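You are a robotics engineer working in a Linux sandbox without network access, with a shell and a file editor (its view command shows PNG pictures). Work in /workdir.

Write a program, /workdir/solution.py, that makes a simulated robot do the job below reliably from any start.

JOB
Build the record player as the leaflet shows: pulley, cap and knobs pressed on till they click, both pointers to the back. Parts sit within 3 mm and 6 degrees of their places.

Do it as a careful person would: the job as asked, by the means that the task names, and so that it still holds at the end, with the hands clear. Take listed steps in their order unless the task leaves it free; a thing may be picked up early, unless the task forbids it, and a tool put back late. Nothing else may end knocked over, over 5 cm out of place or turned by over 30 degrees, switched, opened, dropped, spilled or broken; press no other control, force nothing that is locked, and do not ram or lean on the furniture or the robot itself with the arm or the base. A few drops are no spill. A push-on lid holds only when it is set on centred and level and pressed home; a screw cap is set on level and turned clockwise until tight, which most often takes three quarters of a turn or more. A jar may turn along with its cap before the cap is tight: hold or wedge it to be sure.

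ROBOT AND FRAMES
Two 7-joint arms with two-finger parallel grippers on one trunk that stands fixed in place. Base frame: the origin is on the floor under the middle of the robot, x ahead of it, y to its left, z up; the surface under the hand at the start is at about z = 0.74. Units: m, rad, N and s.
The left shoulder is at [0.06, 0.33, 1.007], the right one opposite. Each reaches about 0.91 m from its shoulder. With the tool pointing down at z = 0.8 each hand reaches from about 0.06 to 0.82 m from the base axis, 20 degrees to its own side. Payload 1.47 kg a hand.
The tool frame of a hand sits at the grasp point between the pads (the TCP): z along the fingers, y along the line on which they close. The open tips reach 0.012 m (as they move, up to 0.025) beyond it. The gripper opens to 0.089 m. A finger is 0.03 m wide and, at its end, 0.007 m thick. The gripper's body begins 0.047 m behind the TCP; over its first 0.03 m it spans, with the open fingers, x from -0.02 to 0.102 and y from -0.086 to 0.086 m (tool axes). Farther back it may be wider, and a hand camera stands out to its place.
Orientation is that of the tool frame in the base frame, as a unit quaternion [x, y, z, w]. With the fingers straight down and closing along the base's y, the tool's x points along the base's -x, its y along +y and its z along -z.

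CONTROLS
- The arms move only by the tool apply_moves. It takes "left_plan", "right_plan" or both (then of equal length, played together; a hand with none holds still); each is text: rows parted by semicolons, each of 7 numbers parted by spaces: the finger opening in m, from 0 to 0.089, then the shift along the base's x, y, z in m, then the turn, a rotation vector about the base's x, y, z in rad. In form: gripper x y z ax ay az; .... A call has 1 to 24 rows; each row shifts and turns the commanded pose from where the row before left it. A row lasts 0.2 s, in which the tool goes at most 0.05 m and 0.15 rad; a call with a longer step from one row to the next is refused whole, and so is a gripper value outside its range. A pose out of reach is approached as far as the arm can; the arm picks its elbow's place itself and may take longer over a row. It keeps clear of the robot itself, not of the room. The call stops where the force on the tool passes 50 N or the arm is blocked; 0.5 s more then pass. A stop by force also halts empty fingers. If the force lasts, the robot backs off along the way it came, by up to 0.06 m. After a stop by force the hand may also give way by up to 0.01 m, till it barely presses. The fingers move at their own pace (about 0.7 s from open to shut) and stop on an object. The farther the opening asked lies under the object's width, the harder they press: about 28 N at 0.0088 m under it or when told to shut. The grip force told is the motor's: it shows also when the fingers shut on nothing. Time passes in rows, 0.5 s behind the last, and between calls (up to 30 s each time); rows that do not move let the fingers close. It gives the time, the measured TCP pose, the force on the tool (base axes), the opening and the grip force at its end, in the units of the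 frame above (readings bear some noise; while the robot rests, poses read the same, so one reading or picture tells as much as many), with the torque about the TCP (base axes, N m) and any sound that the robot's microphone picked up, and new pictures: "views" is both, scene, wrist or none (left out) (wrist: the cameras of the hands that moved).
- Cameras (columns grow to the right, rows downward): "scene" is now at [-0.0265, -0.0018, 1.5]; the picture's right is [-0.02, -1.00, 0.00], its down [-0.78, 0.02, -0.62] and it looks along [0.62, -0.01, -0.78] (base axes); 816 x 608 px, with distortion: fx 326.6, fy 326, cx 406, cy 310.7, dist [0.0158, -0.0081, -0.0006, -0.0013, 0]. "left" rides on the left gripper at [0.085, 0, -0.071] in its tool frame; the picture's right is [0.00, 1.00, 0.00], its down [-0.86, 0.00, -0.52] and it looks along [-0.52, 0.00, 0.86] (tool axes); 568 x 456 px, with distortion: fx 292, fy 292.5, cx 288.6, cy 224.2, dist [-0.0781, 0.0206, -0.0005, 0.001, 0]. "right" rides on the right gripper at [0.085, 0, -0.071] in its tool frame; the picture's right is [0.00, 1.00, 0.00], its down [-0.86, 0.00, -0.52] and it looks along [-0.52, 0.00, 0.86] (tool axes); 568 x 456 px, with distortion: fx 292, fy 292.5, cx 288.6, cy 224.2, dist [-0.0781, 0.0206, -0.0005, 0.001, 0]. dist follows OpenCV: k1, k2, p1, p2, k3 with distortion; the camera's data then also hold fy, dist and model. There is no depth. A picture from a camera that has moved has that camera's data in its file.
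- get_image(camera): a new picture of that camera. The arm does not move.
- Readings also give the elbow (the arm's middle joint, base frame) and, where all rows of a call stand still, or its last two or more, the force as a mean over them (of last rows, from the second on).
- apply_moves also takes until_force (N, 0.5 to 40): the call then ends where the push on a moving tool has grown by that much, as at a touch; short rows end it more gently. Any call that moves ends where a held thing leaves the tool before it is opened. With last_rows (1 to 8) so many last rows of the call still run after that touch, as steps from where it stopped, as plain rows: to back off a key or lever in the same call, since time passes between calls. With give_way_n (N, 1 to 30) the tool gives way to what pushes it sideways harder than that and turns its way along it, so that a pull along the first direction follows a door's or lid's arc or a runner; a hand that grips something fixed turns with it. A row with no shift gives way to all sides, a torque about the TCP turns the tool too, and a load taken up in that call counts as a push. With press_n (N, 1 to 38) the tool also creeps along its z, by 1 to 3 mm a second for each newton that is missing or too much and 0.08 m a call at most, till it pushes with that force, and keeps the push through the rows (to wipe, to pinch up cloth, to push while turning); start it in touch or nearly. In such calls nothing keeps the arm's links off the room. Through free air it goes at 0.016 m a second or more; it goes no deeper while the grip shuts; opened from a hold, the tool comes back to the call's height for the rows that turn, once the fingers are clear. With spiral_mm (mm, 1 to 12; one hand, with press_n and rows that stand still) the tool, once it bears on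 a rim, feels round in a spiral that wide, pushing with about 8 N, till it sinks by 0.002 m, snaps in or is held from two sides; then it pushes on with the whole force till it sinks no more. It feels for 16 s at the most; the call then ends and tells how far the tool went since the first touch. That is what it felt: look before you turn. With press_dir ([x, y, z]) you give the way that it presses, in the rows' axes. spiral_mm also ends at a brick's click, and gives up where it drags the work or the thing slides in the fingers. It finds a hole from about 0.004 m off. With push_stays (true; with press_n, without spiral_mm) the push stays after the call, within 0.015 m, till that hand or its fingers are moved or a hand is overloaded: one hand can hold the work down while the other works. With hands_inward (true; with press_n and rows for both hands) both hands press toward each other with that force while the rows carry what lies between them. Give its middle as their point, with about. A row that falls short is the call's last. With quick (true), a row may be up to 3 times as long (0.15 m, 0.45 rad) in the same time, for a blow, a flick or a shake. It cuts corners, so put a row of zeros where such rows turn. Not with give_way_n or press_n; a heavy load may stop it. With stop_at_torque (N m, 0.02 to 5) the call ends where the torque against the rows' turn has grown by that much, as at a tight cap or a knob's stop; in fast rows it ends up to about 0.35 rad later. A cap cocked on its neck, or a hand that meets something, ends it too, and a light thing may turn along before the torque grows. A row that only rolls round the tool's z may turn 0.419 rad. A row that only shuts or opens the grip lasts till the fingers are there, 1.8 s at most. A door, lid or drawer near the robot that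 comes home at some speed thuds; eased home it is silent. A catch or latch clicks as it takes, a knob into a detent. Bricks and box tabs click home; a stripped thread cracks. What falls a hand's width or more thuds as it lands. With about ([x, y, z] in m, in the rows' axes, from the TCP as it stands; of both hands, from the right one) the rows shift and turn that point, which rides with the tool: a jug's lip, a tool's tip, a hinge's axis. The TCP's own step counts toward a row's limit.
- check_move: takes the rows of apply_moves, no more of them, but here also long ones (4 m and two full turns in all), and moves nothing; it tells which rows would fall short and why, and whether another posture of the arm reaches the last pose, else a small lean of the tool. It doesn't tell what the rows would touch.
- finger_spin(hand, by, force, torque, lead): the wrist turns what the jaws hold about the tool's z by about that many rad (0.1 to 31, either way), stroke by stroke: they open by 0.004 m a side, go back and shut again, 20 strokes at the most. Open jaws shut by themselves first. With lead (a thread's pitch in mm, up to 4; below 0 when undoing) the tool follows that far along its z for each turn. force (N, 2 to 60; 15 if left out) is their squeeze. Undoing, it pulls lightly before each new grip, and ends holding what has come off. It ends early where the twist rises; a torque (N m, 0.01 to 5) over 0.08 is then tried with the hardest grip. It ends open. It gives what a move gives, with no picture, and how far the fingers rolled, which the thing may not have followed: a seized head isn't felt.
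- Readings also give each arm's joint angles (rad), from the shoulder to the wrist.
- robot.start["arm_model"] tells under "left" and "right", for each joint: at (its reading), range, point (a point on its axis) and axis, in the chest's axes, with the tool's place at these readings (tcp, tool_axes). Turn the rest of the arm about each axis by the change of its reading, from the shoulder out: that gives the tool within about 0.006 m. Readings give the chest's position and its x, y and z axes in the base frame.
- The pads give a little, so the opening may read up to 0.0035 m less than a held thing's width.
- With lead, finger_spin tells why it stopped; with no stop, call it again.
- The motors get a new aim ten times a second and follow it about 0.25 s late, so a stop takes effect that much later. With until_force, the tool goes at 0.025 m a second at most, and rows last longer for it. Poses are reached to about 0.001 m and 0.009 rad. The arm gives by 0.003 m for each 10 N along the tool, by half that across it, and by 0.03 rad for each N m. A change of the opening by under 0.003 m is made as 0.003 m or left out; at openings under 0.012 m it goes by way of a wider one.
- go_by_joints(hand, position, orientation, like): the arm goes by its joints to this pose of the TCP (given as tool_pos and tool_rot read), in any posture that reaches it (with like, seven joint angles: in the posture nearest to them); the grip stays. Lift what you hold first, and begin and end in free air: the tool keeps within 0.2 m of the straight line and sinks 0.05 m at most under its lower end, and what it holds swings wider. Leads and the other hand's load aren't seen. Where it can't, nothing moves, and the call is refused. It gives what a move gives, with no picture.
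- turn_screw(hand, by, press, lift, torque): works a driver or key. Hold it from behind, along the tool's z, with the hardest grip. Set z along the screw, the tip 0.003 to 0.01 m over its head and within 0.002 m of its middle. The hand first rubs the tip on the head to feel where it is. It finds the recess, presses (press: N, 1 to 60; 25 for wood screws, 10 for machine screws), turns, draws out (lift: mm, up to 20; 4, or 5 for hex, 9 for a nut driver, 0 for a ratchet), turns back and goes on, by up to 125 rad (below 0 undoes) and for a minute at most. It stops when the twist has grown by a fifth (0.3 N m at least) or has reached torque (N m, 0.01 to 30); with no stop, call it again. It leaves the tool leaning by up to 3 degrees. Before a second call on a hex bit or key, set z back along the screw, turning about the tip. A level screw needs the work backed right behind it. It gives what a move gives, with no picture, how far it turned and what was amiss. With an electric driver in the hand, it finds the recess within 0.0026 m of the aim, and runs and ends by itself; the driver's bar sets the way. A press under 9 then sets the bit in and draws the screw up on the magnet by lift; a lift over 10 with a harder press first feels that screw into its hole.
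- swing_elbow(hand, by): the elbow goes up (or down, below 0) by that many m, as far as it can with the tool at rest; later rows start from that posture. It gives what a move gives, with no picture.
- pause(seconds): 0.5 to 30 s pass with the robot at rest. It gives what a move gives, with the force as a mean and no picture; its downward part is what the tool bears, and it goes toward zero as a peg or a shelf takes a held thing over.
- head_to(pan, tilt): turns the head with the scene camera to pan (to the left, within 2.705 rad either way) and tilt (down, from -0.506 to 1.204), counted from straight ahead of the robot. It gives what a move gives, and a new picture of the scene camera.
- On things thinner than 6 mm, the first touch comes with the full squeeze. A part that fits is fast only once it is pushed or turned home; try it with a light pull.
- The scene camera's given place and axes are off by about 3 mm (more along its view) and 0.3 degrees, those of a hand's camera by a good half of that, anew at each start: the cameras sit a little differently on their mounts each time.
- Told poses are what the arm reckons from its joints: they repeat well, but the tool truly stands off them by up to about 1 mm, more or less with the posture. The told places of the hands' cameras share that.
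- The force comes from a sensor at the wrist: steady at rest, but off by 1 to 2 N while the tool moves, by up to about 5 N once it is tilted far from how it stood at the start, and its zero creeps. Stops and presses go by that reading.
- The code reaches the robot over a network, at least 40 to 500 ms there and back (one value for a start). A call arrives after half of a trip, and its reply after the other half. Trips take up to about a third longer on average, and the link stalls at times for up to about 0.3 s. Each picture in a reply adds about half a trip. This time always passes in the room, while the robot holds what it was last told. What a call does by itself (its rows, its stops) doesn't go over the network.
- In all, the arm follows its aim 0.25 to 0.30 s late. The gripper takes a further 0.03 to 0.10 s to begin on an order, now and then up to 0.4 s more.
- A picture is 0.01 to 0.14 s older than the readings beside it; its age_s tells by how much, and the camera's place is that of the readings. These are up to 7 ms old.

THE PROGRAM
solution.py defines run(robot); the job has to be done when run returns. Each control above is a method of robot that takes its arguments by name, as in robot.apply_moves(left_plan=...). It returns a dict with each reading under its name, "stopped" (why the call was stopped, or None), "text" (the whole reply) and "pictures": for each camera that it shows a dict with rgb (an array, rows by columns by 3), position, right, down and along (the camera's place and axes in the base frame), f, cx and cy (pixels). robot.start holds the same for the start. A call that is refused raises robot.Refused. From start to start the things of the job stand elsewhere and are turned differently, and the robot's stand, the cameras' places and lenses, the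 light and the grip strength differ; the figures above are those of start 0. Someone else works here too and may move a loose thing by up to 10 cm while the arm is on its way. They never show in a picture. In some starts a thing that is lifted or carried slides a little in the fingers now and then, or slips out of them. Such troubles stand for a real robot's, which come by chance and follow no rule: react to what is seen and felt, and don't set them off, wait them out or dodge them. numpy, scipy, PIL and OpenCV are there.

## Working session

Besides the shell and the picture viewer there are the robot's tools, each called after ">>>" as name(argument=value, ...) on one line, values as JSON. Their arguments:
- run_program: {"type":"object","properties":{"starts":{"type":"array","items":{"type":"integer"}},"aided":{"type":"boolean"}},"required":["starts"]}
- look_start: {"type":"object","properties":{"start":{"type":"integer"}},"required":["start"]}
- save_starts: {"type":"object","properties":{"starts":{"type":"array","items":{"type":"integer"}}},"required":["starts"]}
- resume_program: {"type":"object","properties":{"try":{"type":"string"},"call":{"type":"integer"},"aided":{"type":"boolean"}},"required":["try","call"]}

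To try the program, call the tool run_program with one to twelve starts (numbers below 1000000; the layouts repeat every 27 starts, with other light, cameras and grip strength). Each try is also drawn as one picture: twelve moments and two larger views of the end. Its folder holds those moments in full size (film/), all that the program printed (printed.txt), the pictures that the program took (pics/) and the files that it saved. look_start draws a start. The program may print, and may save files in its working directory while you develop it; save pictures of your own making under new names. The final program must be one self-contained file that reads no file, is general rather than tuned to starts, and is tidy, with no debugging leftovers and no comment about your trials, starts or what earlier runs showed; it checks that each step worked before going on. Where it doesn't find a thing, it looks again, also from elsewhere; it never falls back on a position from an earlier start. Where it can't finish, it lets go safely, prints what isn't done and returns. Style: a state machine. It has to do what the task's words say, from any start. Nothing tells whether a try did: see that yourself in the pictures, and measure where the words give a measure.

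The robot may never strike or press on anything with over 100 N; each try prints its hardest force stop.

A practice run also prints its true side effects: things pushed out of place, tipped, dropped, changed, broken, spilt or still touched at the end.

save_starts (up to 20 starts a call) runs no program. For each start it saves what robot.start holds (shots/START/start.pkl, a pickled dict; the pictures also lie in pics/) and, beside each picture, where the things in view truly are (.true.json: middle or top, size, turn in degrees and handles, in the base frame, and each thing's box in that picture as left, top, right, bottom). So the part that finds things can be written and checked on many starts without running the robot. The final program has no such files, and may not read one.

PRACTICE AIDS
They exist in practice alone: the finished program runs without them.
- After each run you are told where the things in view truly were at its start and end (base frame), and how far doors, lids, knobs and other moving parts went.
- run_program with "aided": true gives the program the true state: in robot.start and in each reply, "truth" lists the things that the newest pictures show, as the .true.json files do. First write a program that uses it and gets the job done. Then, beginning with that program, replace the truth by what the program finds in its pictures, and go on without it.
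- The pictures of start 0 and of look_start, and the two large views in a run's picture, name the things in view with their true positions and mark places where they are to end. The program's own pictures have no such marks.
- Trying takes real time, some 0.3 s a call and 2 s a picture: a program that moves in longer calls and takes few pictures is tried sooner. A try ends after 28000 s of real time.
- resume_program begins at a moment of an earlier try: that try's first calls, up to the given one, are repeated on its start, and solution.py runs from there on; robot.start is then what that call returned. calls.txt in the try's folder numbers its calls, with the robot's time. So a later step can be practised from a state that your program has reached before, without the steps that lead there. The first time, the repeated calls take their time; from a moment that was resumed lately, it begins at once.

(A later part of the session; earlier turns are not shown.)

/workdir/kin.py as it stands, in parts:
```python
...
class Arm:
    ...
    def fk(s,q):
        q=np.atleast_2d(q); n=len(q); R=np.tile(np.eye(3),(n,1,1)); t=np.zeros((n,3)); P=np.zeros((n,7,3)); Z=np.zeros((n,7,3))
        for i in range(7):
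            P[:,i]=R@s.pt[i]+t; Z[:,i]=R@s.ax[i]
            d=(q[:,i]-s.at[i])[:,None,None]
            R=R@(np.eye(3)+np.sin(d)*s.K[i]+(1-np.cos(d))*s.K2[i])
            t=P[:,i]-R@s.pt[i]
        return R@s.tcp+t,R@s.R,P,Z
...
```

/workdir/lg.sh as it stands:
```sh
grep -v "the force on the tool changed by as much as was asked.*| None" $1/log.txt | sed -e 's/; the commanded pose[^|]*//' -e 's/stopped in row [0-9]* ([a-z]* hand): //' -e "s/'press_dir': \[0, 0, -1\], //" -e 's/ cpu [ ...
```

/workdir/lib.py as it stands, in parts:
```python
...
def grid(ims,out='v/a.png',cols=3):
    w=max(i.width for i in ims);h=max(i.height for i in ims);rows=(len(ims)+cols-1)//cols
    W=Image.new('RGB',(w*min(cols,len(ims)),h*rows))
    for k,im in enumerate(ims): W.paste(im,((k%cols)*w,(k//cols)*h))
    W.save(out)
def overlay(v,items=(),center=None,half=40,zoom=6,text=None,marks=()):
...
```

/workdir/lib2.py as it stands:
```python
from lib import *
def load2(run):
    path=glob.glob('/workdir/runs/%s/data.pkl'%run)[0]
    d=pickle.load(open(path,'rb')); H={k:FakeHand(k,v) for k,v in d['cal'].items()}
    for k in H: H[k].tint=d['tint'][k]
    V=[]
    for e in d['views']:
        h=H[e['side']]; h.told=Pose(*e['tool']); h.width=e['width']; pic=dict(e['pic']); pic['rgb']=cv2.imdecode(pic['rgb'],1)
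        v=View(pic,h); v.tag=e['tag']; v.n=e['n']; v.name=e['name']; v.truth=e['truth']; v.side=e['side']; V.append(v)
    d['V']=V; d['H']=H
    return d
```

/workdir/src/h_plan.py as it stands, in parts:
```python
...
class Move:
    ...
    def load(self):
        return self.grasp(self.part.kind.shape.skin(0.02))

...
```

View /workdir/v/a.png

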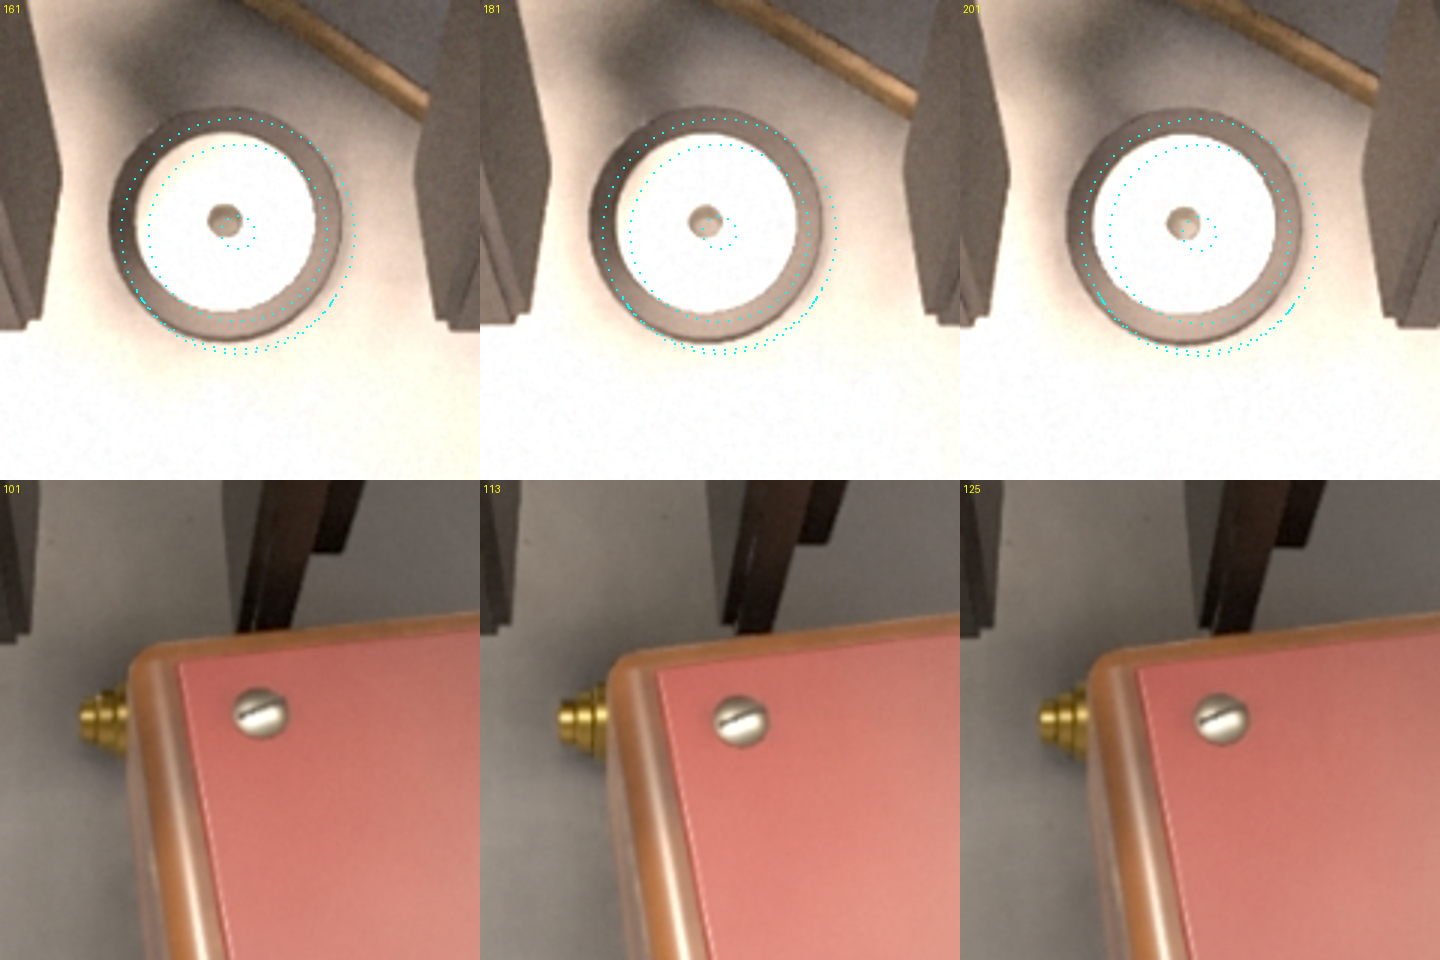

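```bash
cd /workdir; bash lg.sh runs/023_start156 200 | grep -v "check:" | awk '/LOCATE pulley/{f=1} /LOCATE idler/{f=0} f' | grep -v "RECOVER" | awk 'NR<=18 || (NR>48 && NR<62)'; echo; bash lg.sh runs/023_start152 230 | grep -B4 -A1 "fell short"; grep -h "blocked" runs/02[23]_start*/log.txt | cut -c1-150; bash lg.sh runs/023_start153 210 | grep -B3 -A5 "did not close";  bash lg.sh runs/023_start147 210 | grep -B5 -A3 "in the way"
```

```text
#65 t102 LOCATE pulley -> PLAN at (-224.9,30.5,-64.5) tilt 90.0 yaw 11.0 merit 52 share 0.53 true-off (0.8,1.2,-0.3) tilt 90 yaw 11.0
#71 t131 PLAN pulley -> PICK left stage w13 take (10.9,0.0,0.0) put (-9.1,-0.0,0.0) at (-96.9,261.4,-53.6) lean 90 cost 43.7 grasp (9.0,0.0,-3.8)
#73 t131 PICK pulley -> CARRY width 12.8 hover share 0.54 shift (-0.1,0.2,-0.0)
      #83 {} | the held thing left the tool| None
#81 t142 CARRY pulley TROUBLE carrying failed: the held thing left the tool
#86 t151 LOCATE pulley -> PLAN at (-108.1,236.2,-53.5) tilt 90.0 yaw -0.2 merit 48 share 0.50 true-off (0.3,1.5,-0.3) tilt 90 yaw 89.0
#92 t156 PLAN pulley -> PICK left stage w13 take (-0.5,0.0,-0.0) put (39.5,82.0,-0.0) at (-89.0,59.2,0.9) lean 8 cost 17.2 grasp (-9.0,0.0,-3.8)
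#94 t156 PICK pulley TROUBLE the fingers met something on the way down
#102 t168 LOCATE pulley -> PLAN at (-108.4,236.4,-53.5) tilt 90.0 yaw -179.8 merit 45 share 0.48 true-off (0.6,1.3,-0.3) tilt 90 yaw 89.0
#108 t174 PLAN pulley -> PICK left stage w13 take (-0.2,-0.0,0.0) put (39.8,82.0,-0.0) at (-89.0,59.2,0.9) lean 8 cost 23.2 grasp (-9.0,0.0,-3.8)
#110 t174 PICK pulley TROUBLE the fingers met something on the way down
#118 t186 LOCATE pulley -> PLAN at (-108.4,236.6,-53.5) tilt 90.0 yaw 179.3 merit 45 share 0.48 true-off (0.6,1.1,-0.3) tilt 90 yaw 89.0
#124 t192 PLAN pulley -> PICK left stage w13 take (-0.6,0.0,0.0) put (39.4,82.0,-0.0) at (-89.0,59.2,0.9) lean 8 cost 29.2 grasp (-9.0,0.0,-3.8)
#126 t192 PICK pulley TROUBLE the fingers met something on the way down
#134 t203 LOCATE pulley -> PLAN at (-108.2,236.6,-53.5) tilt 90.0 yaw -0.2 merit 44 share 0.47 true-off (0.4,1.1,-0.3) tilt 90 yaw 89.0
#140 t209 PLAN pulley -> PICK left stage w13 take (180.0,-5.0,-5.0) put (-155.6,-67.1,-2.3) at (-92.0,58.6,3.0) lean 28 cost 28.6 grasp (8.8,0.0,-2.7)
#142 t209 PICK pulley TROUBLE the fingers met something on the way down
#150 t222 LOCATE pulley -> PLAN at (-108.2,236.7,-53.5) tilt 90.0 yaw -0.8 merit 50 share 0.51 true-off (0.4,1.1,-0.3) tilt 90 yaw 89.0
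#316 t414 PLAN pulley -> PICK left stage w18 take (89.5,0.0,0.0) put (89.5,-0.0,-0.0) at (-97.0,60.1,6.4) lean 90 cost 53.0 grasp (-0.0,-0.0,-3.8)
#318 t414 PICK pulley TROUBLE the fingers met something on the way down
#326 t429 LOCATE pulley -> PLAN at (-108.2,236.4,-53.5) tilt 90.0 yaw -0.9 merit 46 share 0.51 true-off (0.4,1.4,-0.3) tilt 90 yaw 89.0
#332 t434 PLAN pulley -> PICK right stage w13 take (-0.7,40.0,0.0) put (-0.7,40.0,0.0) at (-164.0,200.1,-53.6) lean 90 cost 57.7 grasp (-6.9,0.0,0.5)
#336 t442 PICK pulley -> CARRY width 12.8 hover share 0.30 shift (-0.7,-0.1,0.0)
#345 t456 CARRY pulley -> STAGE width 12.8 true-off (-0.2,-0.3,-0.5) tilt 94 yaw 89.0
#348 t460 STAGE pulley -> LOCATE end (0.1,-0.3,1.4)
#351 t465 LOCATE pulley -> PLAN at (-164.2,200.2,-53.5) tilt 90.0 yaw 179.5 merit 47 share 0.49 true-off (0.5,1.3,-0.3) tilt 90 yaw 89.0
#360 t480 PLAN pulley -> PICK left stage w13 take (-0.4,0.0,0.0) put (39.6,74.0,-0.0) at (-89.9,58.4,1.8) lean 16 cost 21.7 grasp (-7.0,0.0,-3.8)
#362 t480 PICK pulley -> CARRY width 12.8 hover share 0.63 shift (0.2,0.4,-0.0)
#370 t494 CARRY pulley -> STAGE width 12.8 true-off (0.4,0.9,0.5) tilt 16 yaw 130.0
#373 t501 STAGE pulley -> LOCATE end (0.8,0.6,0.6)
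#376 t506 LOCATE pulley -> PLAN at (-90.1,58.0,0.0) tilt 0.0 yaw -178.5 merit 70 share 0.65 true-off (0.7,0.7,0.2) tilt 0 yaw 130.0

#35 t64 SURVEY pulley -> LOCATE pla:694(93.0,318.3) idl:150(-191.5,-97.6) pic:136(-10.8,-432.6) kno:85(-194.3,212.9) kno:79(-142.1,362.4) cou:77(-173.3,-243.4) cap:45(-154.4,8.7) pul:27(-194.0,6.2) cpu 27
#74 t109 LOCATE pulley -> PLAN at (-189.7,-1.6,-53.5) tilt 90.0 yaw -60.5 merit 31 share 0.36 true-off (-0.5,0.3,-0.6) tilt 90 yaw 118.0
#80 t140 PLAN pulley -> PICK left SEAT w13 take (119.6,-5.0,-0.0) put (-80.4,85.0,0.0) at (5.0,93.0,3.8) lean 0 cost 15.3 grasp (-9.3,-0.0,-2.7)
#82 t140 PICK pulley -> CARRY width 12.8 hover share 0.37 shift (-0.7,0.0,-0.0)
#90 t152 CARRY pulley TROUBLE carrying failed: the arm fell short
#93 t163 RECOVER pulley -> LOCATE 
      #100 check: left hand would fall short: row 6, 8, 9, 10, 11, 12, 13, 14 (row 6: joint 1, 5 at its end (1 is at the shoulder); short by 0.025 m and 0.087 rad; anot
#99 t174 LOCATE pulley -> PLAN at (-178.5,8.4,-53.5) tilt 90.0 yaw 99.5 merit 31 share 0.37 true-off (-0.7,0.2,-0.6) tilt 90 yaw 96.0
#109 t191 PLAN pulley -> PICK left SEAT w13 take (99.5,-5.0,-0.0) put (-80.5,85.0,0.0) at (5.0,93.0,3.8) lean 0 cost 17.6 grasp (-11.3,-0.0,-2.5)
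#111 t191 PICK pulley -> CARRY width 13.1 hover share 0.39 shift (-0.5,0.0,0.0)
#120 t205 CARRY pulley TROUBLE carrying failed: the arm fell short
#123 t214 RECOVER pulley -> LOCATE 
      #88 {'until_force': 2} | stopped in row 4 (left hand): the arm was blocked (forearm on something outside); the commanded pose is now the measure
      #144 {'press_n': 10, 'press_dir': [0, 0, -1], 'spiral_mm': 4} | stopped in row 6 (left hand): the arm was blocked (hand on something outside); t
#122 t219 CHECK pulley -> LOCATE at (5.0,93.0,3.8) tilt 0.0 yaw 0.0 merit 27 share 0.00 true-off (-0.1,-0.3,1.3) tilt 0 yaw -123.0
#122 t219 LOCATE idler wheel -> PLAN at (12.9,-177.2,-60.0) tilt 0.0 yaw -103.1 merit 167 share 0.80 true-off (-1.4,-0.6,-1.8) tilt 0 yaw 5.0
#130 t234 PLAN idler wheel -> PICK right SEAT w42 take (82.6,-0.0,0.0) put (42.6,-0.0,0.0) at (-24.0,84.7,6.0) lean 0 cost 2.7 grasp (-0.0,0.0,-2.2)
#132 t234 PICK idler wheel TROUBLE the fingers did not close on the idler wheel
#142 t253 RECOVER idler wheel -> LOCATE 
#143 t254 LOCATE idler wheel -> PLAN at (12.7,-177.6,-60.0) tilt 0.0 yaw -83.7 merit 173 share 0.81 true-off (-1.1,-0.2,-1.8) tilt 0 yaw 5.0
#150 t266 PLAN idler wheel -> PICK right SEAT w42 take (-89.5,0.0,-0.0) put (40.5,0.0,-0.0) at (-24.0,84.7,6.0) lean 0 cost 3.0 grasp (0.0,0.0,-2.2)
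#152 t266 PICK idler wheel -> CARRY width 43.2 hover share 0.84 shift (-0.1,-0.4,0.1)
#160 t281 CARRY idler wheel -> SEAT width 43.2 true-off (-0.9,-1.0,-2.1) tilt 1 yaw 134.0
#322 t482 LOCATE cap -> LOCATE 
#328 t489 LOCATE cap -> PLAN at (-200.2,-7.0,-64.0) tilt 90.0 yaw 0.2 merit 30 share 0.55 true-off (0.3,-0.7,-0.1) tilt 86 yaw -94.0
#334 t500 PLAN cap -> PICK right stage w14 take (-179.6,10.0,0.0) put (-19.6,84.0,0.0) at (-89.2,0.4,1.7) lean 16 cost 23.7 grasp (-13.0,-0.0,-5.1)
#336 t500 PICK cap -> CARRY width 13.7 hover share 0.42 shift (-0.2,0.1,0.0)
#344 t511 CARRY cap -> STAGE width 13.7 true-off (-1.0,0.1,0.0) tilt 12 yaw 32.0
#348 t522 STAGE cap TROUBLE something is in the way where the part was to stand
#349 t522 RECOVER cap -> LOCATE 
      #357 check: right hand would fall short: row 23, 24 (row 23: joint 5, 6 at its end (1 is at the shoulder); short by 0.037 m and 0.14 rad; another posture of the a
#356 t538 LOCATE cap -> LOCATE 
```

```bash
cd /workdir; grep "^#\(9[4-9]\|10[01]\|11[2-7]\) " runs/023_start156/joints.txt | cut -c1-90; grep "^#34[4-9] " runs/023_start147/joints.txt | cut -c1-190;  grep "^#\(13[2-9]\|14[012]\) " runs/023_start153/joints.txt | cut -c1-90; grep -A8 "^#82 " runs/023_start152/log.txt | cut -c1-250; grep "^#\(9[0-3]\) " runs/023_start152/joints.txt | cut -c1-190; cat > solution.py <<'E'
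import numpy as np
def run(robot):
    r=robot.head_to(pan=0.7,tilt=1.0)
    print(r['text'][:700])
E
```

```text
#95 pick left (-96.5,241.2,9.0) (59.9,-9.8,-0.2) q [0.03, 0.42, 0.04, 1.93, 0.18, 0.88, 0.
#96 pick left (-90.6,235.8,2.5) (-0.7,0.1,0.1) q [-0.01, 0.41, 0.15, 1.98, -0.09, 0.76, 0.
#100 pick left (-89.8,236.9,-6.9) (-0.5,0.1,0.1) q [-0.01, 0.43, 0.15, 1.98, -0.09, 0.74, 
#101 pick left (-90.0,236.6,-13.0) (-0.5,0.1,0.1) q [-0.01, 0.44, 0.14, 1.99, -0.1, 0.72, 
#112 pick left (-90.9,236.8,3.3) (-0.3,0.1,-0.1) q [0.0, 0.4, 0.13, 1.98, -0.07, 0.76, 0.1
#116 pick left (-90.0,236.6,-7.4) (-0.3,0.0,-0.1) q [0.0, 0.43, 0.13, 1.98, -0.08, 0.74, 0
#117 pick left (-90.1,236.6,-12.8) (-0.3,0.0,-0.1) q [0.01, 0.44, 0.13, 1.99, -0.08, 0.72,
#344 pick right (-215.1,-7.4,-42.5) (-179.7,9.9,-0.1) q [0.13, 0.81, 0.98, 1.93, -0.66, 0.91, -1.71] elbow [0.2839, -0.2561, 1.1878]
#345 carry right (-214.6,-7.1,-7.0) (-179.7,9.9,-0.1) q [0.09, 0.75, 1.04, 1.92, -0.6, 0.97, -1.74] elbow [0.274, -0.2651, 1.2031]
#346 carry right (-146.0,1.7,45.1) (54.6,56.6,0.0) q [0.16, 0.69, 0.97, 2.48, 0.42, -0.9, -0.73] elbow [0.26, -0.255, 1.2141]
#347 carry right (-106.6,5.3,30.3) (-19.6,84.0,0.2) q [1.3, 1.63, 0.14, 0.49, 1.57, -1.64, -1.01] elbow [0.1299, -0.049, 0.939]
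#349 stage right (-106.5,5.3,30.5) (-19.6,84.0,0.2) q [1.3, 1.63, 0.14, 0.49, 1.57, -1.64, -1.01] elbow [0.1299, -0.049, 0.939]
#133 pick right (25.2,-179.9,61.2) (-15.0,-10.1,-0.1) q [0.22, 0.39, 0.1, 1.79, 0.06, 1.11
#134 pick right (11.9,-176.9,1.0) (82.6,-0.2,-0.0) q [0.06, 0.37, 0.3, 2.06, -0.16, 0.74, 
#138 pick right (12.8,-176.6,-8.3) (82.6,-0.2,-0.0) q [0.07, 0.39, 0.3, 2.06, -0.17, 0.71,
#139 pick right (12.9,-176.7,-33.8) (82.6,-0.2,-0.0) q [0.08, 0.44, 0.28, 2.07, -0.2, 0.66
#140 pick right (12.9,-176.8,-33.4) (82.6,-0.2,-0.0) q [0.08, 0.44, 0.28, 2.07, -0.2, 0.66
#141 pick right (12.8,-176.8,-33.5) (82.6,-0.2,-0.0) q [0.08, 0.44, 0.28, 2.07, -0.2, 0.66
#142 pick right (12.5,-176.9,2.2) (82.6,0.0,-0.0) q [0.06, 0.37, 0.31, 2.06, -0.16, 0.74, 
#82 t140 PICK pulley -> CARRY width 12.8 hover share 0.37 shift (-0.7,0.0,-0.0) cpu 0
#90 t152 CARRY pulley TROUBLE carrying failed: the arm fell short
#93 t163 RECOVER pulley -> LOCATE  cpu 0
      #100 check: left hand would fall short: row 6, 8, 9, 10, 11, 12, 13, 14 (row 6: joint 1, 5 at its end (1 is at the shoulder); short by 0.025 m and 0.087 rad; anot
#99 t174 LOCATE pulley -> PLAN at (-178.5,8.4,-53.5) tilt 90.0 yaw 99.5 merit 31 share 0.37 true-off (-0.7,0.2,-0.6) tilt 90 yaw 96.0 cpu 2
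#109 t191 PLAN pulley -> PICK left SEAT w13 take (99.5,-5.0,-0.0) put (-80.5,85.0,0.0) at (5.0,93.0,3.8) lean 0 cost 17.6 grasp (-11.3,-0.0,-2.5) cpu 0
#111 t191 PICK pulley -> CARRY width 13.1 hover share 0.39 shift (-0.5,0.0,0.0) cpu 0
#120 t205 CARRY pulley TROUBLE carrying failed: the arm fell short
#123 t214 RECOVER pulley -> LOCATE  cpu 0
#90 pick left (-200.1,16.0,-31.1) (119.6,-4.6,0.1) q [-1.1, -1.4, 1.52, 2.62, 1.53, 1.46, 1.51] elbow [-0.0251, 0.049, 1.058]
#91 carry left (-200.8,16.7,3.7) (119.6,-4.6,0.1) q [-1.09, -1.4, 1.41, 2.6, 1.42, 1.51, 1.53] elbow [-0.0279, 0.052, 1.067]
#92 carry left (-79.7,73.7,52.8) (0.4,48.8,0.3) q [-1.46, -0.42, 1.69, 2.88, -0.17, -0.62, 0.61] elbow [0.098, 0.1981, 1.271]
#93 carry left (-19.2,101.4,60.1) (-58.4,74.6,-0.1) q [-3.06, -0.93, 2.57, 2.01, -1.28, -1.66, 0.39] elbow [0.3229, 0.3359, 1.146]
```

>>> resume_program(try="023_start149", call=88)

```text
start 149: the program ran to its end; ended at 165 s after 1 calls; force stops 0; side effects: player pulley is still touched; picture: runs/025_start149/film.png
truly, at the start (base frame, m): idler wheel middle [0.427, 0.004, 0.755], turned -167.0 degrees; platter middle [0.478, 0.52, 0.77], turned 51.0 degrees; pickup arm middle [0.468, -0.166, 0.757], turned -70.0 degrees; counterweight middle [0.216, 0.146, 0.753], turned -36.0 degrees; motor pulley middle [0.488, 0.057, 0.757], turned 70.0 degrees; idler cap middle [0.231, 0.256, 0.756], turned -47.0 degrees; pointer knob middle [0.267, 0.207, 0.76], turned -19.0 degrees; pointer knob middle [0.269, 0.31, 0.76], turned -161.0 degrees; record player plinth middle [0.427, 0.225, 0.804], turned -90.0 degrees; grey job board middle [0.397, 0.225, 0.759], turned -90.0 degrees; record player leaflet middle [0.795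, 0.19, 0.873], turned -106.0 degrees
truly, at the end (base frame, m): idler wheel middle [0.427, 0.004, 0.755], turned -167.0 degrees; platter middle [0.478, 0.52, 0.77], turned 51.0 degrees; pickup arm middle [0.468, -0.166, 0.757], turned -70.0 degrees; counterweight middle [0.216, 0.146, 0.753], turned -36.0 degrees; motor pulley middle [0.488, 0.346, 0.834], turned 134.0 degrees; idler cap middle [0.231, 0.256, 0.756], turned -47.0 degrees; pointer knob middle [0.267, 0.207, 0.76], turned -19.0 degrees; pointer knob middle [0.269, 0.31, 0.76], turned -161.0 degrees; record player plinth middle [0.427, 0.225, 0.804], turned -90.0 degrees; grey job board middle [0.397, 0.225, 0.759], turned -90.0 degrees; valve carton middle [0.462, -0.708, 0.752], turned -10.0 degrees; record player leaflet middle [0.795, 0.19, 0.873], turned -106.0 degrees; brown mailer left inner wall middle [0.347, -0.807, 0.741], turned to -0.0 degrees (shut 90.0, open 0.0); brown mailer left wall top middle [0.347, -0.838, 0.741], turned to -0.0 degrees (shut 90.0, open 0.0); brown mailer left back ear middle [0.426, -0.88, 0.741], turned to 0.0 degrees (shut 90.0, open 0.0); brown mailer left outer wall middle [0.347, -0.87, 0.741], turned to -0.0 degrees (shut 90.0, open 0.0)
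truly, parts that move: brown mailer left inner wall turns from 90 (shut) to 0 (open) degrees: -0 at the start, -0 to -0 on the way, -0 at the end; brown mailer left wall top turns from 90 (shut) to 0 (open) degrees: -0 at the start, -0 to -0 on the way, -0 at the end; brown mailer left back ear turns from 90 (shut) to 0 (open) degrees: 0 at the start, 0 to 0 on the way, 0 at the end; brown mailer left outer wall turns from 90 (shut) to 0 (open) degrees: -0 at the start, -0 to -0 on the way, -0 at the end
time_s: 164.6
left_tool_pos: [0.4738, 0.3616, 0.8438]
left_tool_rot: [0.691, -0.304, 0.605, 0.253]
left_contact_force: [-0.3, 0.9, -0.3]
left_torque: [-0.04, -0.02, -0.08]
left_width: 0.0127
left_finger_force: 24.2
left_joint angles: [-0.618, 0.899, -0.106, 2.309, -1.492, -1.518, -0.075]
left_elbow: [0.27, 0.4859, 1.1491]
right_tool_pos: [0.4209, -0.6595, 1.0994]
right_tool_rot: [1.0, 0.0, -0.001, 0.002]
right_contact_force: [-0.1, 0.3, 0.3]
right_torque: [-0.05, -0.01, 0.0]
right_width: 0.0888
right_finger_force: 0.1
right_joint angles: [1.187, -0.735, -1.333, 1.56, -0.726, 1.737, -0.215]
right_elbow: [0.0372, -0.5231, 1.2329]
chest position: [-0.0001, 0.0001, 1.0071]
chest axes: [[1.0, 0.0
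```

```bash
cd /workdir; ls runs/025_start149 runs/025_start149/film runs/025_start149/pics | tail -22; python3 -c "
from PIL import Image
import glob
a=Image.open(sorted(glob.glob('runs/025_start149/film/*'))[-1]); b=Image.open(sorted(glob.glob('runs/025_start149/pics/*scene.png'))[-1]); print(a.size,b.size)
W=Image.new('RGB',(a.width+b.width,max(a.height,b.height))); W.paste(a,(0,0)); W.paste(b,(a.width,0)); W.save('v/a.png')"
```

```text
film.png
pics
printed.txt
solution.py

runs/025_start149/film:
00_0s.png
01_12s.png
02_22s.png
03_33s.png
04_45s.png
05_60s.png
06_71s.png
07_83s.png
08_95s.png
09_135s.png
10_158s.png
11_165s.png

runs/025_start149/pics:
110_scene.json
110_scene.png
(640, 400) (816, 608)
```

View /workdir/v/a.png

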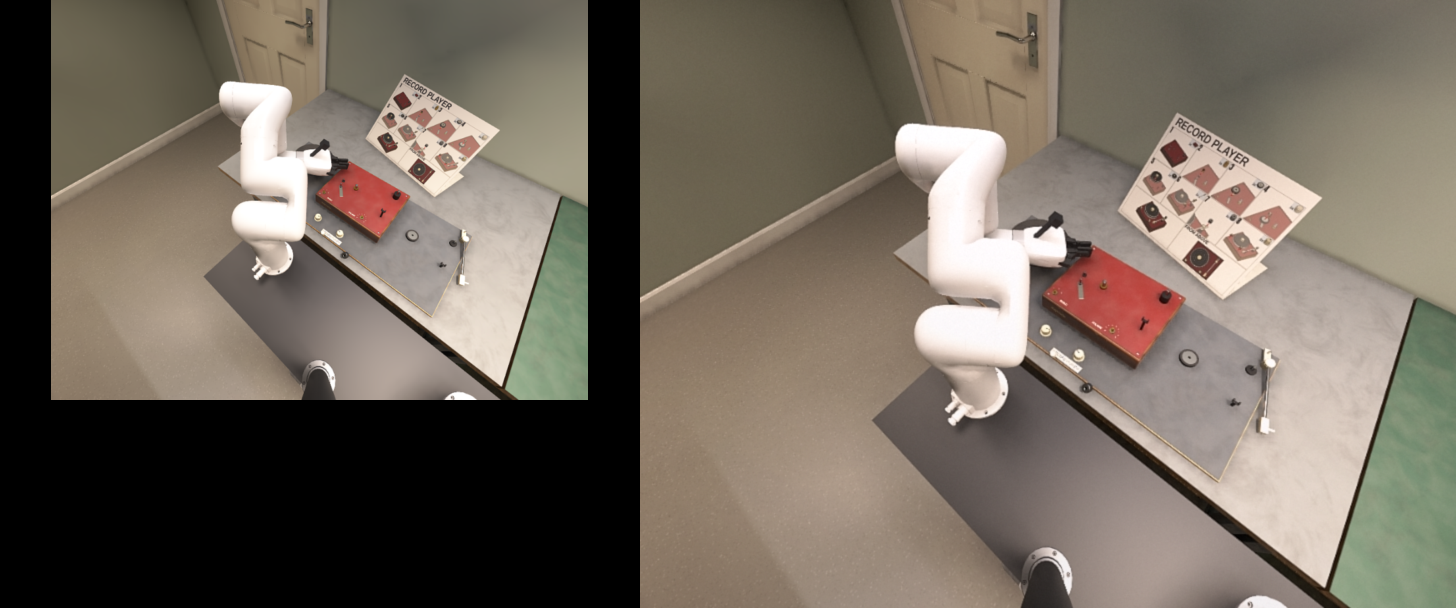

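```bash
cd /workdir; cat kin.py | head -50; grep -h "blocked" runs/*_start*/log.txt | cut -c1-140 | sed 's/stopped in row [0-9]*//' | head -20; grep -l blocked runs/*_start*/log.txt
```

```text
import numpy as np
from scipy.spatial.transform import Rotation as Rot
def hat(a): return np.array([[0,-a[2],a[1]],[a[2],0,-a[0]],[-a[1],a[0],0]])
class Arm:
    def __init__(s,start,h):
        m=start['arm_model'][h]; c=np.array(start['chest position']); A=np.array(start['chest axes']).T
        s.at=np.array(m['at']); s.lo,s.hi=np.array(m['range']).T
        s.pt=np.array(m['point'])@A.T+c; s.ax=np.array(m['axis'])@A.T; s.ax/=np.linalg.norm(s.ax,axis=1)[:,None]
        s.tcp=A@np.array(m['tcp'])+c; s.R=Rot.from_matrix(A@np.array(m['tool_axes']).T).as_matrix()
        s.K=np.array([hat(a) for a in s.ax]); s.K2=s.K@s.K
    def fk(s,q):
        q=np.atleast_2d(q); n=len(q); R=np.tile(np.eye(3),(n,1,1)); t=np.zeros((n,3)); P=np.zeros((n,7,3)); Z=np.zeros((n,7,3))
        for i in range(7):
            P[:,i]=R@s.pt[i]+t; Z[:,i]=R@s.ax[i]
            d=(q[:,i]-s.at[i])[:,None,None]
            R=R@(np.eye(3)+np.sin(d)*s.K[i]+(1-np.cos(d))*s.K2[i])
            t=P[:,i]-R@s.pt[i]
        return R@s.tcp+t,R@s.R,P,Z
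    def ik(s,p,R,q0,it=60,margin=0.05):
        q=np.array(np.atleast_2d(q0),float)
        for k in range(it):
            pp,RR,P,Z=s.fk(q)
            e=np.hstack([p-pp,0.25*Rot.from_matrix(R@RR.transpose(0,2,1)).as_rotvec()])
            J=np.concatenate([np.cross(Z,pp[:,None]-P),0.25*Z],2).transpose(0,2,1)
            dq=(J.transpose(0,2,1)@np.linalg.solve(J@J.transpose(0,2,1)+1e-4*np.eye(6),e[...,None]))[...,0]
            dq*=np.minimum(1,0.3/np.maximum(1e-9,np.abs(dq).max(1)))[:,None]
            q=np.clip(q+dq,s.lo+margin,s.hi-margin)
        return q,np.linalg.norm(e,axis=1),P
      #106 {'press_n': 10, 'press_dir': [0, 0, -1], 'spiral_mm': 4} |  (left hand): the arm was blocked (forearm on somethin
      #88 {'until_force': 2} |  (left hand): the arm was blocked (forearm on something outside); the commanded pose is now t
      #144 {'press_n': 10, 'press_dir': [0, 0, -1], 'spiral_mm': 4} |  (left hand): the arm was blocked (hand on something o
runs/019_start11/log.txt
runs/023_start149/log.txt
```

```bash
cd /workdir; cat > t32.py <<'E'
import pickle,glob,re
from kin import *
np.set_printoptions(precision=3,suppress=True,linewidth=170)
st=pickle.load(open('shots/14/start.pkl','rb')); A={h:Arm(st,h) for h in('left','right')}
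print(A['left'].lo,A['left'].hi)
def show(h,q):
    p,R,P,Z=A[h].fk(np.array(q)); P=P[0];Z=Z[0]
    print(h,q,'tcp',p[0]); 
    for i in (3,4,5,6): print('  j',i+1,P[i],Z[i])
show('left',[-0.618, 0.899, -0.106, 2.309, -1.492, -1.518, -0.075])
show('left',[-0.84, 0.98, 0.1, 2.12, -1.97, -1.43, 0.08])
show('right',[1.3, 1.63, 0.14, 0.49, 1.57, -1.64, -1.01])
E
python3 t32.py; grep -B6 -A2 blocked runs/019_start11/log.txt | cut -c1-220; grep "^#10[3-6] " runs/019_start11/joints.txt
```

```text
[-3.054 -2.025 -3.054 -0.052 -3.054 -1.658 -3.054] [3.054 2.059 3.054 3.159 3.054 3.107 3.054]
left [-0.618, 0.899, -0.106, 2.309, -1.492, -1.518, -0.075] tcp [0.474 0.362 0.844]
  j 4 [0.27  0.486 1.149] [-0.63   0.772  0.083]
  j 5 [0.295 0.543 0.803] [ 0.102 -0.024  0.995]
  j 6 [0.295 0.543 0.803] [ 0.718  0.694 -0.057]
  j 7 [0.371 0.469 0.865] [-0.682  0.718  0.14 ]
left [-0.84, 0.98, 0.1, 2.12, -1.97, -1.43, 0.08] tcp [0.423 0.34  0.845]
  j 4 [0.246 0.529 1.127] [-0.704  0.706 -0.083]
  j 5 [0.331 0.575 0.789] [-0.09   0.028  0.996]
  j 6 [0.331 0.575 0.789] [0.923 0.378 0.072]
  j 7 [0.365 0.478 0.857] [-0.383  0.92   0.081]
right [1.3, 1.63, 0.14, 0.49, 1.57, -1.64, -1.01] tcp [0.421 0.131 0.841]
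  j 4 [ 0.13  -0.049  0.938] [-0.952  0.273  0.139]
  j 5 [0.207 0.275 0.826] [ 0.165  0.84  -0.517]
  j 6 [0.207 0.275 0.826] [0.257 0.47  0.844]
  j 7 [0.28  0.18  0.856] [ 0.938 -0.33  -0.102]
#83 t145 STAGE pulley -> LOCATE end (0.8,0.2,0.0) cpu 0
#86 t150 LOCATE pulley -> PLAN at (-163.2,200.3,-53.5) tilt 90.0 yaw -6.6 merit 64 share 0.61 true-off (-0.2,0.5,-1.7) tilt 90 yaw -6.0 cpu 3
#92 t157 PLAN pulley -> PICK left SEAT w13 take (-6.7,0.0,-0.0) put (-76.7,90.0,-0.0) at (5.0,93.0,3.8) lean 0 cost 11.1 grasp (-9.0,0.0,-3.8) cpu 0
#94 t157 PICK pulley -> CARRY width 12.8 hover share 0.70 shift (0.3,-0.3,-0.0) cpu 0
#100 t170 CARRY pulley -> SEAT width 12.8 true-off (0.3,-1.4,-1.4) tilt 1 yaw 103.0 cpu 0
      #105 {'until_force': 2.5} | stopped in row 4 (left hand): the force on the tool changed by as much as was asked; the commanded pose now lies on the row's line, as far along as the tool got | None
      #106 {'press_n': 10, 'press_dir': [0, 0, -1], 'spiral_mm': 4} | stopped in row 6 (left hand): the arm was blocked (forearm on something outside); the commanded pose is now the measured one | None
#104 t178 SEAT pulley -> CHECK end (0.2,2.0,4.7) cpu 0
#109 t190 CHECK pulley -> LOCATE at (4.9,93.5,6.0) tilt 1.0 yaw 0.0 merit 84 share 0.70 true-off (-0.0,-0.0,-2.2) tilt 0 yaw 100.0 cpu 1grep: runs/019_start11/joints.txt: No such file or directory
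```

```bash
cd /workdir; cat > t32.py <<'E'
import pickle,glob,re
from kin import *
st=pickle.load(open('shots/14/start.pkl','rb')); A={h:Arm(st,h) for h in('left','right')}
for f in sorted(glob.glob('runs/02[0-3]_start*/joints.txt')):
    rows=[]
    for l in open(f):
        w=l.split(); g=re.findall(r'\(([^)]*)\)',l); p=np.array(eval(g[0])); a=np.array(eval(g[1])); q=np.array(eval(re.findall(r'q (\[[^\]]*\])',l)[0]))
        if abs(a[1])>55:
            t,R,P,Z=A[w[2]].fk(q); d=(P[0,5]-t[0])*1e3+p; ax=t[0]-0.247*R[0][:,2]
            rows.append((int(w[0][1:]),d[2],w[1],w[2],p,a,d,(ax[2]-t[0][2])*1e3+p[2],q))
    groups=[]
    for r in rows:
        if groups and r[0]-groups[-1][-1][0]<5: groups[-1].append(r)
        else: groups.append([r])
    for g in groups:
        r=min(g,key=lambda r:r[1]); print(f[5:17],r[0],r[2],r[3],'tcp',r[4].round(),'az/pitch',r[5][:2].round(),'j6',r[6].round(),'axis z %.0f'%r[7],'q',r[8][[0,2,4,5]])
E
python3 t32.py | sed 's/  */ /g; s/\. / /g; s/\.\]/]/g'
```

```text
021_start11/ 81 stage left tcp [-97 48 30] az/pitch [54 71] j6 [-184 -189 87] axis z 112 q [-2.15 2.33 2.7 -1.17]
022_start135 88 seat left tcp [ -2 114 25] az/pitch [-72 85] j6 [-134 325 93] axis z 48 q [-2.19 1.97 2.65 2.16]
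022_start137 109 seat left tcp [ -0 116 24] az/pitch [-78 87] j6 [-124 340 54] axis z 35 q [-1.08 1.35 -0.04 0.71]
022_start137 273 pick right tcp [-230 98 0] az/pitch [15 57] j6 [-449 -9 85] axis z 137 q [ 2.05 -1 0.74 -0.1 ]
022_start138 98 stage right tcp [-107 8 24] az/pitch [-23 82] j6 [-342 63 116] axis z 55 q [ 0.67 0.39 -1.84 1.58]
022_start138 460 stage left tcp [-172 -203 -35] az/pitch [ 7 66] j6 [-380 -175 116] axis z 66 q [ 1.23 -0.16 -1.45 0.95]
022_start138 552 stage left tcp [ 56 135 24] az/pitch [-76 72] j6 [-53 335 144] axis z 100 q [-2.72 2.38 1.97 1.64]
022_start139 89 stage right tcp [-106 67 22] az/pitch [-20 82] j6 [-329 194 -7] axis z 55 q [ 1.18 -0.09 1.64 -1.35]
022_start140 88 stage left tcp [-103 48 24] az/pitch [38 79] j6 [-341 -42 65] axis z 70 q [-1.21 1.72 0.44 0.78]
022_start141 88 stage right tcp [-104 5 27] az/pitch [160 -66] j6 [-319 22 169] axis z 126 q [ 0.7 0.46 -1.67 1.38]
022_start141 308 pick right tcp [ -31 -300 -33] az/pitch [-42 65] j6 [-208 -203 128] axis z 73 q [ 0.58 -0.03 -1.55 1.03]
022_start142 87 pick left tcp [-148 -8 -36] az/pitch [28 70] j6 [-349 -77 111] axis z 47 q [-0.66 2.21 -0.7 0.86]
022_start142 122 stage right tcp [-104 0 27] az/pitch [179 -66] j6 [-305 -37 186] axis z 128 q [ 1.13 0.33 -1.52 1.28]
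022_start143 89 stage right tcp [-107 7 22] az/pitch [-18 82] j6 [-348 29 111] axis z 59 q [ 1.21 -0.04 -1.48 1.4 ]
022_start144 127 seat left tcp [ -5 115 25] az/pitch [-67 86] j6 [-140 322 99] axis z 39 q [-2.64 2.49 2.19 1.71]
022_start144 360 pick right tcp [-233 242 -43] az/pitch [-0 66] j6 [-435 180 105] axis z 58 q [ 1.03 0.31 -1.74 1.19]
022_start145 89 seat left tcp [ -2 114 24] az/pitch [-72 86] j6 [-147 324 59] axis z 40 q [-1.34 1.3 -0.05 0.58]
022_start146 86 stage left tcp [-98 45 28] az/pitch [54 74] j6 [-294 -103 107] axis z 96 q [ 1.62 -1.28 0.07 0.72]
023_start147 242 stage left tcp [-104 48 23] az/pitch [39 82] j6 [-298 -85 129] axis z 56 q [ 0.61 0.44 -1.48 1.66]
023_start147 347 carry right tcp [-107 5 30] az/pitch [-20 84] j6 [-321 149 16] axis z 56 q [ 1.3 0.14 1.57 -1.64]
023_start147 389 stage right tcp [-98 8 26] az/pitch [143 -66] j6 [-289 88 179] axis z 127 q [ 0.88 0.61 -1.43 1.83]
023_start148 88 stage right tcp [-104 1 28] az/pitch [176 -66] j6 [-313 -46 172] axis z 130 q [ 1 -0.01 -1.59 0.91]
023_start148 148 pick right tcp [ 86 -203 -32] az/pitch [69 62] j6 [ -67 -384 72] axis z 84 q [-0.42 1.12 -0.13 0.29]
023_start149 86 carry left tcp [ 46 134 29] az/pitch [-47 82] j6 [-132 317 -10] axis z 65 q [-0.48 -0.22 -1.44 -1.61]
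023_start149 143 seat left tcp [ -3 113 35] az/pitch [-68 85] j6 [-95 348 -21] axis z 55 q [-0.84 0.1 -1.97 -1.43]
023_start149 172 stage left tcp [ 66 136 26] az/pitch [-107 74] j6 [ 64 382 104] axis z 93 q [ 1.68 -1.73 -0.38 1.58]
023_start150 88 seat left tcp [ -3 114 25] az/pitch [-69 86] j6 [-147 320 81] axis z 40 q [-1.37 1.25 0.32 0.35]
023_start151 141 pick left tcp [-151 15 -34] az/pitch [28 65] j6 [-366 -23 104] axis z 70 q [-0.87 1.99 -0.3 0.33]
023_start151 171 stage left tcp [-104 48 22] az/pitch [37 82] j6 [-306 -73 126] axis z 56 q [ 0.68 0.34 -1.54 1.63]
023_start152 94 recover left tcp [-19 101 60] az/pitch [-58 75] j6 [-130 334 57] axis z 124 q [-3.06 2.57 -1.27 -1.66]
023_start152 123 carry left tcp [-20 102 61] az/pitch [-59 74] j6 [-126 338 62] axis z 129 q [-3.06 2.57 -1.29 -1.65]
023_start152 216 seat left tcp [ 1 115 26] az/pitch [-79 86] j6 [-80 345 110] axis z 43 q [-0.45 0.05 1.32 1.59]
023_start153 86 stage left tcp [-99 48 28] az/pitch [-134 -66] j6 [-260 -72 190] axis z 129 q [ 0.59 0.53 -1.24 1.57]
023_start154 131 stage right tcp [-107 9 24] az/pitch [-25 81] j6 [-353 44 92] axis z 64 q [ 1.73 -1.14 -0.34 0.85]
023_start155 87 stage right tcp [-106 11 21] az/pitch [-33 82] j6 [-321 110 124] axis z 57 q [ 0.7 0.5 -1.59 1.78]
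023_start156 374 stage left tcp [-102 49 24] az/pitch [40 74] j6 [-300 -59 150] axis z 90 q [ 0.88 -0.04 -1.42 1.31]
023_start157 91 stage right tcp [-109 64 22] az/pitch [-10 82] j6 [-354 46 99] axis z 54 q [ 1.66 -0.98 -0.83 0.71]
023_start157 378 stage right tcp [-168 -189 -35] az/pitch [-45 72] j6 [-345 -61 103] axis z 40 q [ 0.96 0.01 -1.26 1.4 ]
```

```bash
cd /workdir; grep SURVEY runs/023_start156/log.txt | cut -c1-260; cat > t30.py <<'E'
from lib2 import *
ims=[]
d=load2('023_start156')
V=[v for v in d['V'] if 86<v.n<100]
for v in V[:3]: ims.append(overlay(v,[],zoom=1,text=str(v.n)))
print([(t['name'],np.round(d['H']['left'].deck.inv(np.array(t['centre']))*1e3)) for t in V[0].truth])
d=load2('023_start153')
V=[v for v in d['V'] if 135<v.n<150]
for v in V[:3]: ims.append(overlay(v,[],zoom=1,text=str(v.n)))
grid(ims)
import kin
st=pickle.load(open('shots/14/start.pkl','rb'))
for h in('left','right'):
  A=kin.Arm(st,h)
  for q7 in (0,0.5,1.57):
    t,R,P,Zz=A.fk(np.array([0.3,0.2,0.1,1.5,0.2,1.0,q7])); print(h,q7,(P[0,5]-t[0])@R[0],Zz[0,5]@R[0])
E
python3 t30.py; grep "^#13[2-9]\|^ *#1[34][0-9]" runs/023_start153/log.txt | cut -c1-200
```

```text
#0 t0 CALIBRATE deck -> SURVEY  cpu 4
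#33 t66 SURVEY pulley -> LOCATE pla:695(38.8,338.0) idl:139(-201.4,-61.4) pic:115(39.2,-412.8) kno:83(-74.1,176.2) kno:78(-219.0,228.1) cou:59(-59.6,-170.2) cap:48(-174.2,-290.5) pul:22(-215.8,32.3) cpu 24
[('idler wheel', array([-201.,  -61.,  -56.])), ('platter', array([ -1., 289., -41.])), ('pickup arm', array([  72., -361.,  -51.])), ('counterweight', array([ -59., -169.,  -53.])), ('motor pulley', array([-99., 238., -54.])), ('idler cap', array([-174., -290.,  -55.])), ('pointer knob', array([-219.,  228.,  -62.])), ('pointer knob', array([-74., 177., -51.])), ('grey job board', array([-29.,   1., -52.])), ('record player plinth', array([ 1.,  1., -7.]))]
left 0 [-0.0761  0.0001 -0.2467] [ 0. -1.  0.]
left 0.5 [-0.0668 -0.0364 -0.2467] [ 0.4794 -0.8776  0.    ]
left 1.57 [-0.0002 -0.076  -0.2467] [ 1.     -0.0008  0.    ]
right 0 [-0.076   0.0001 -0.2467] [ 0. -1. -0.]
right 0.5 [-0.0667  0.0366 -0.2467] [-0.4794 -0.8776 -0.    ]
right 1.57 [-0.      0.0761 -0.2467] [-1.     -0.0008 -0.    ]
#130 t234 PLAN idler wheel -> PICK right SEAT w42 take (82.6,-0.0,0.0) put (42.6,-0.0,0.0) at (-24.0,84.7,6.0) lean 0 cost 2.7 grasp (-0.0,0.0,-2.2) cpu 0
#132 t234 PICK idler wheel TROUBLE the fingers did not close on the idler wheel
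#142 t253 RECOVER idler wheel -> LOCATE  cpu 0
#143 t254 LOCATE idler wheel -> PLAN at (12.7,-177.6,-60.0) tilt 0.0 yaw -83.7 merit 173 share 0.81 true-off (-1.1,-0.2,-1.8) tilt 0 yaw 5.0 cpu 3
```

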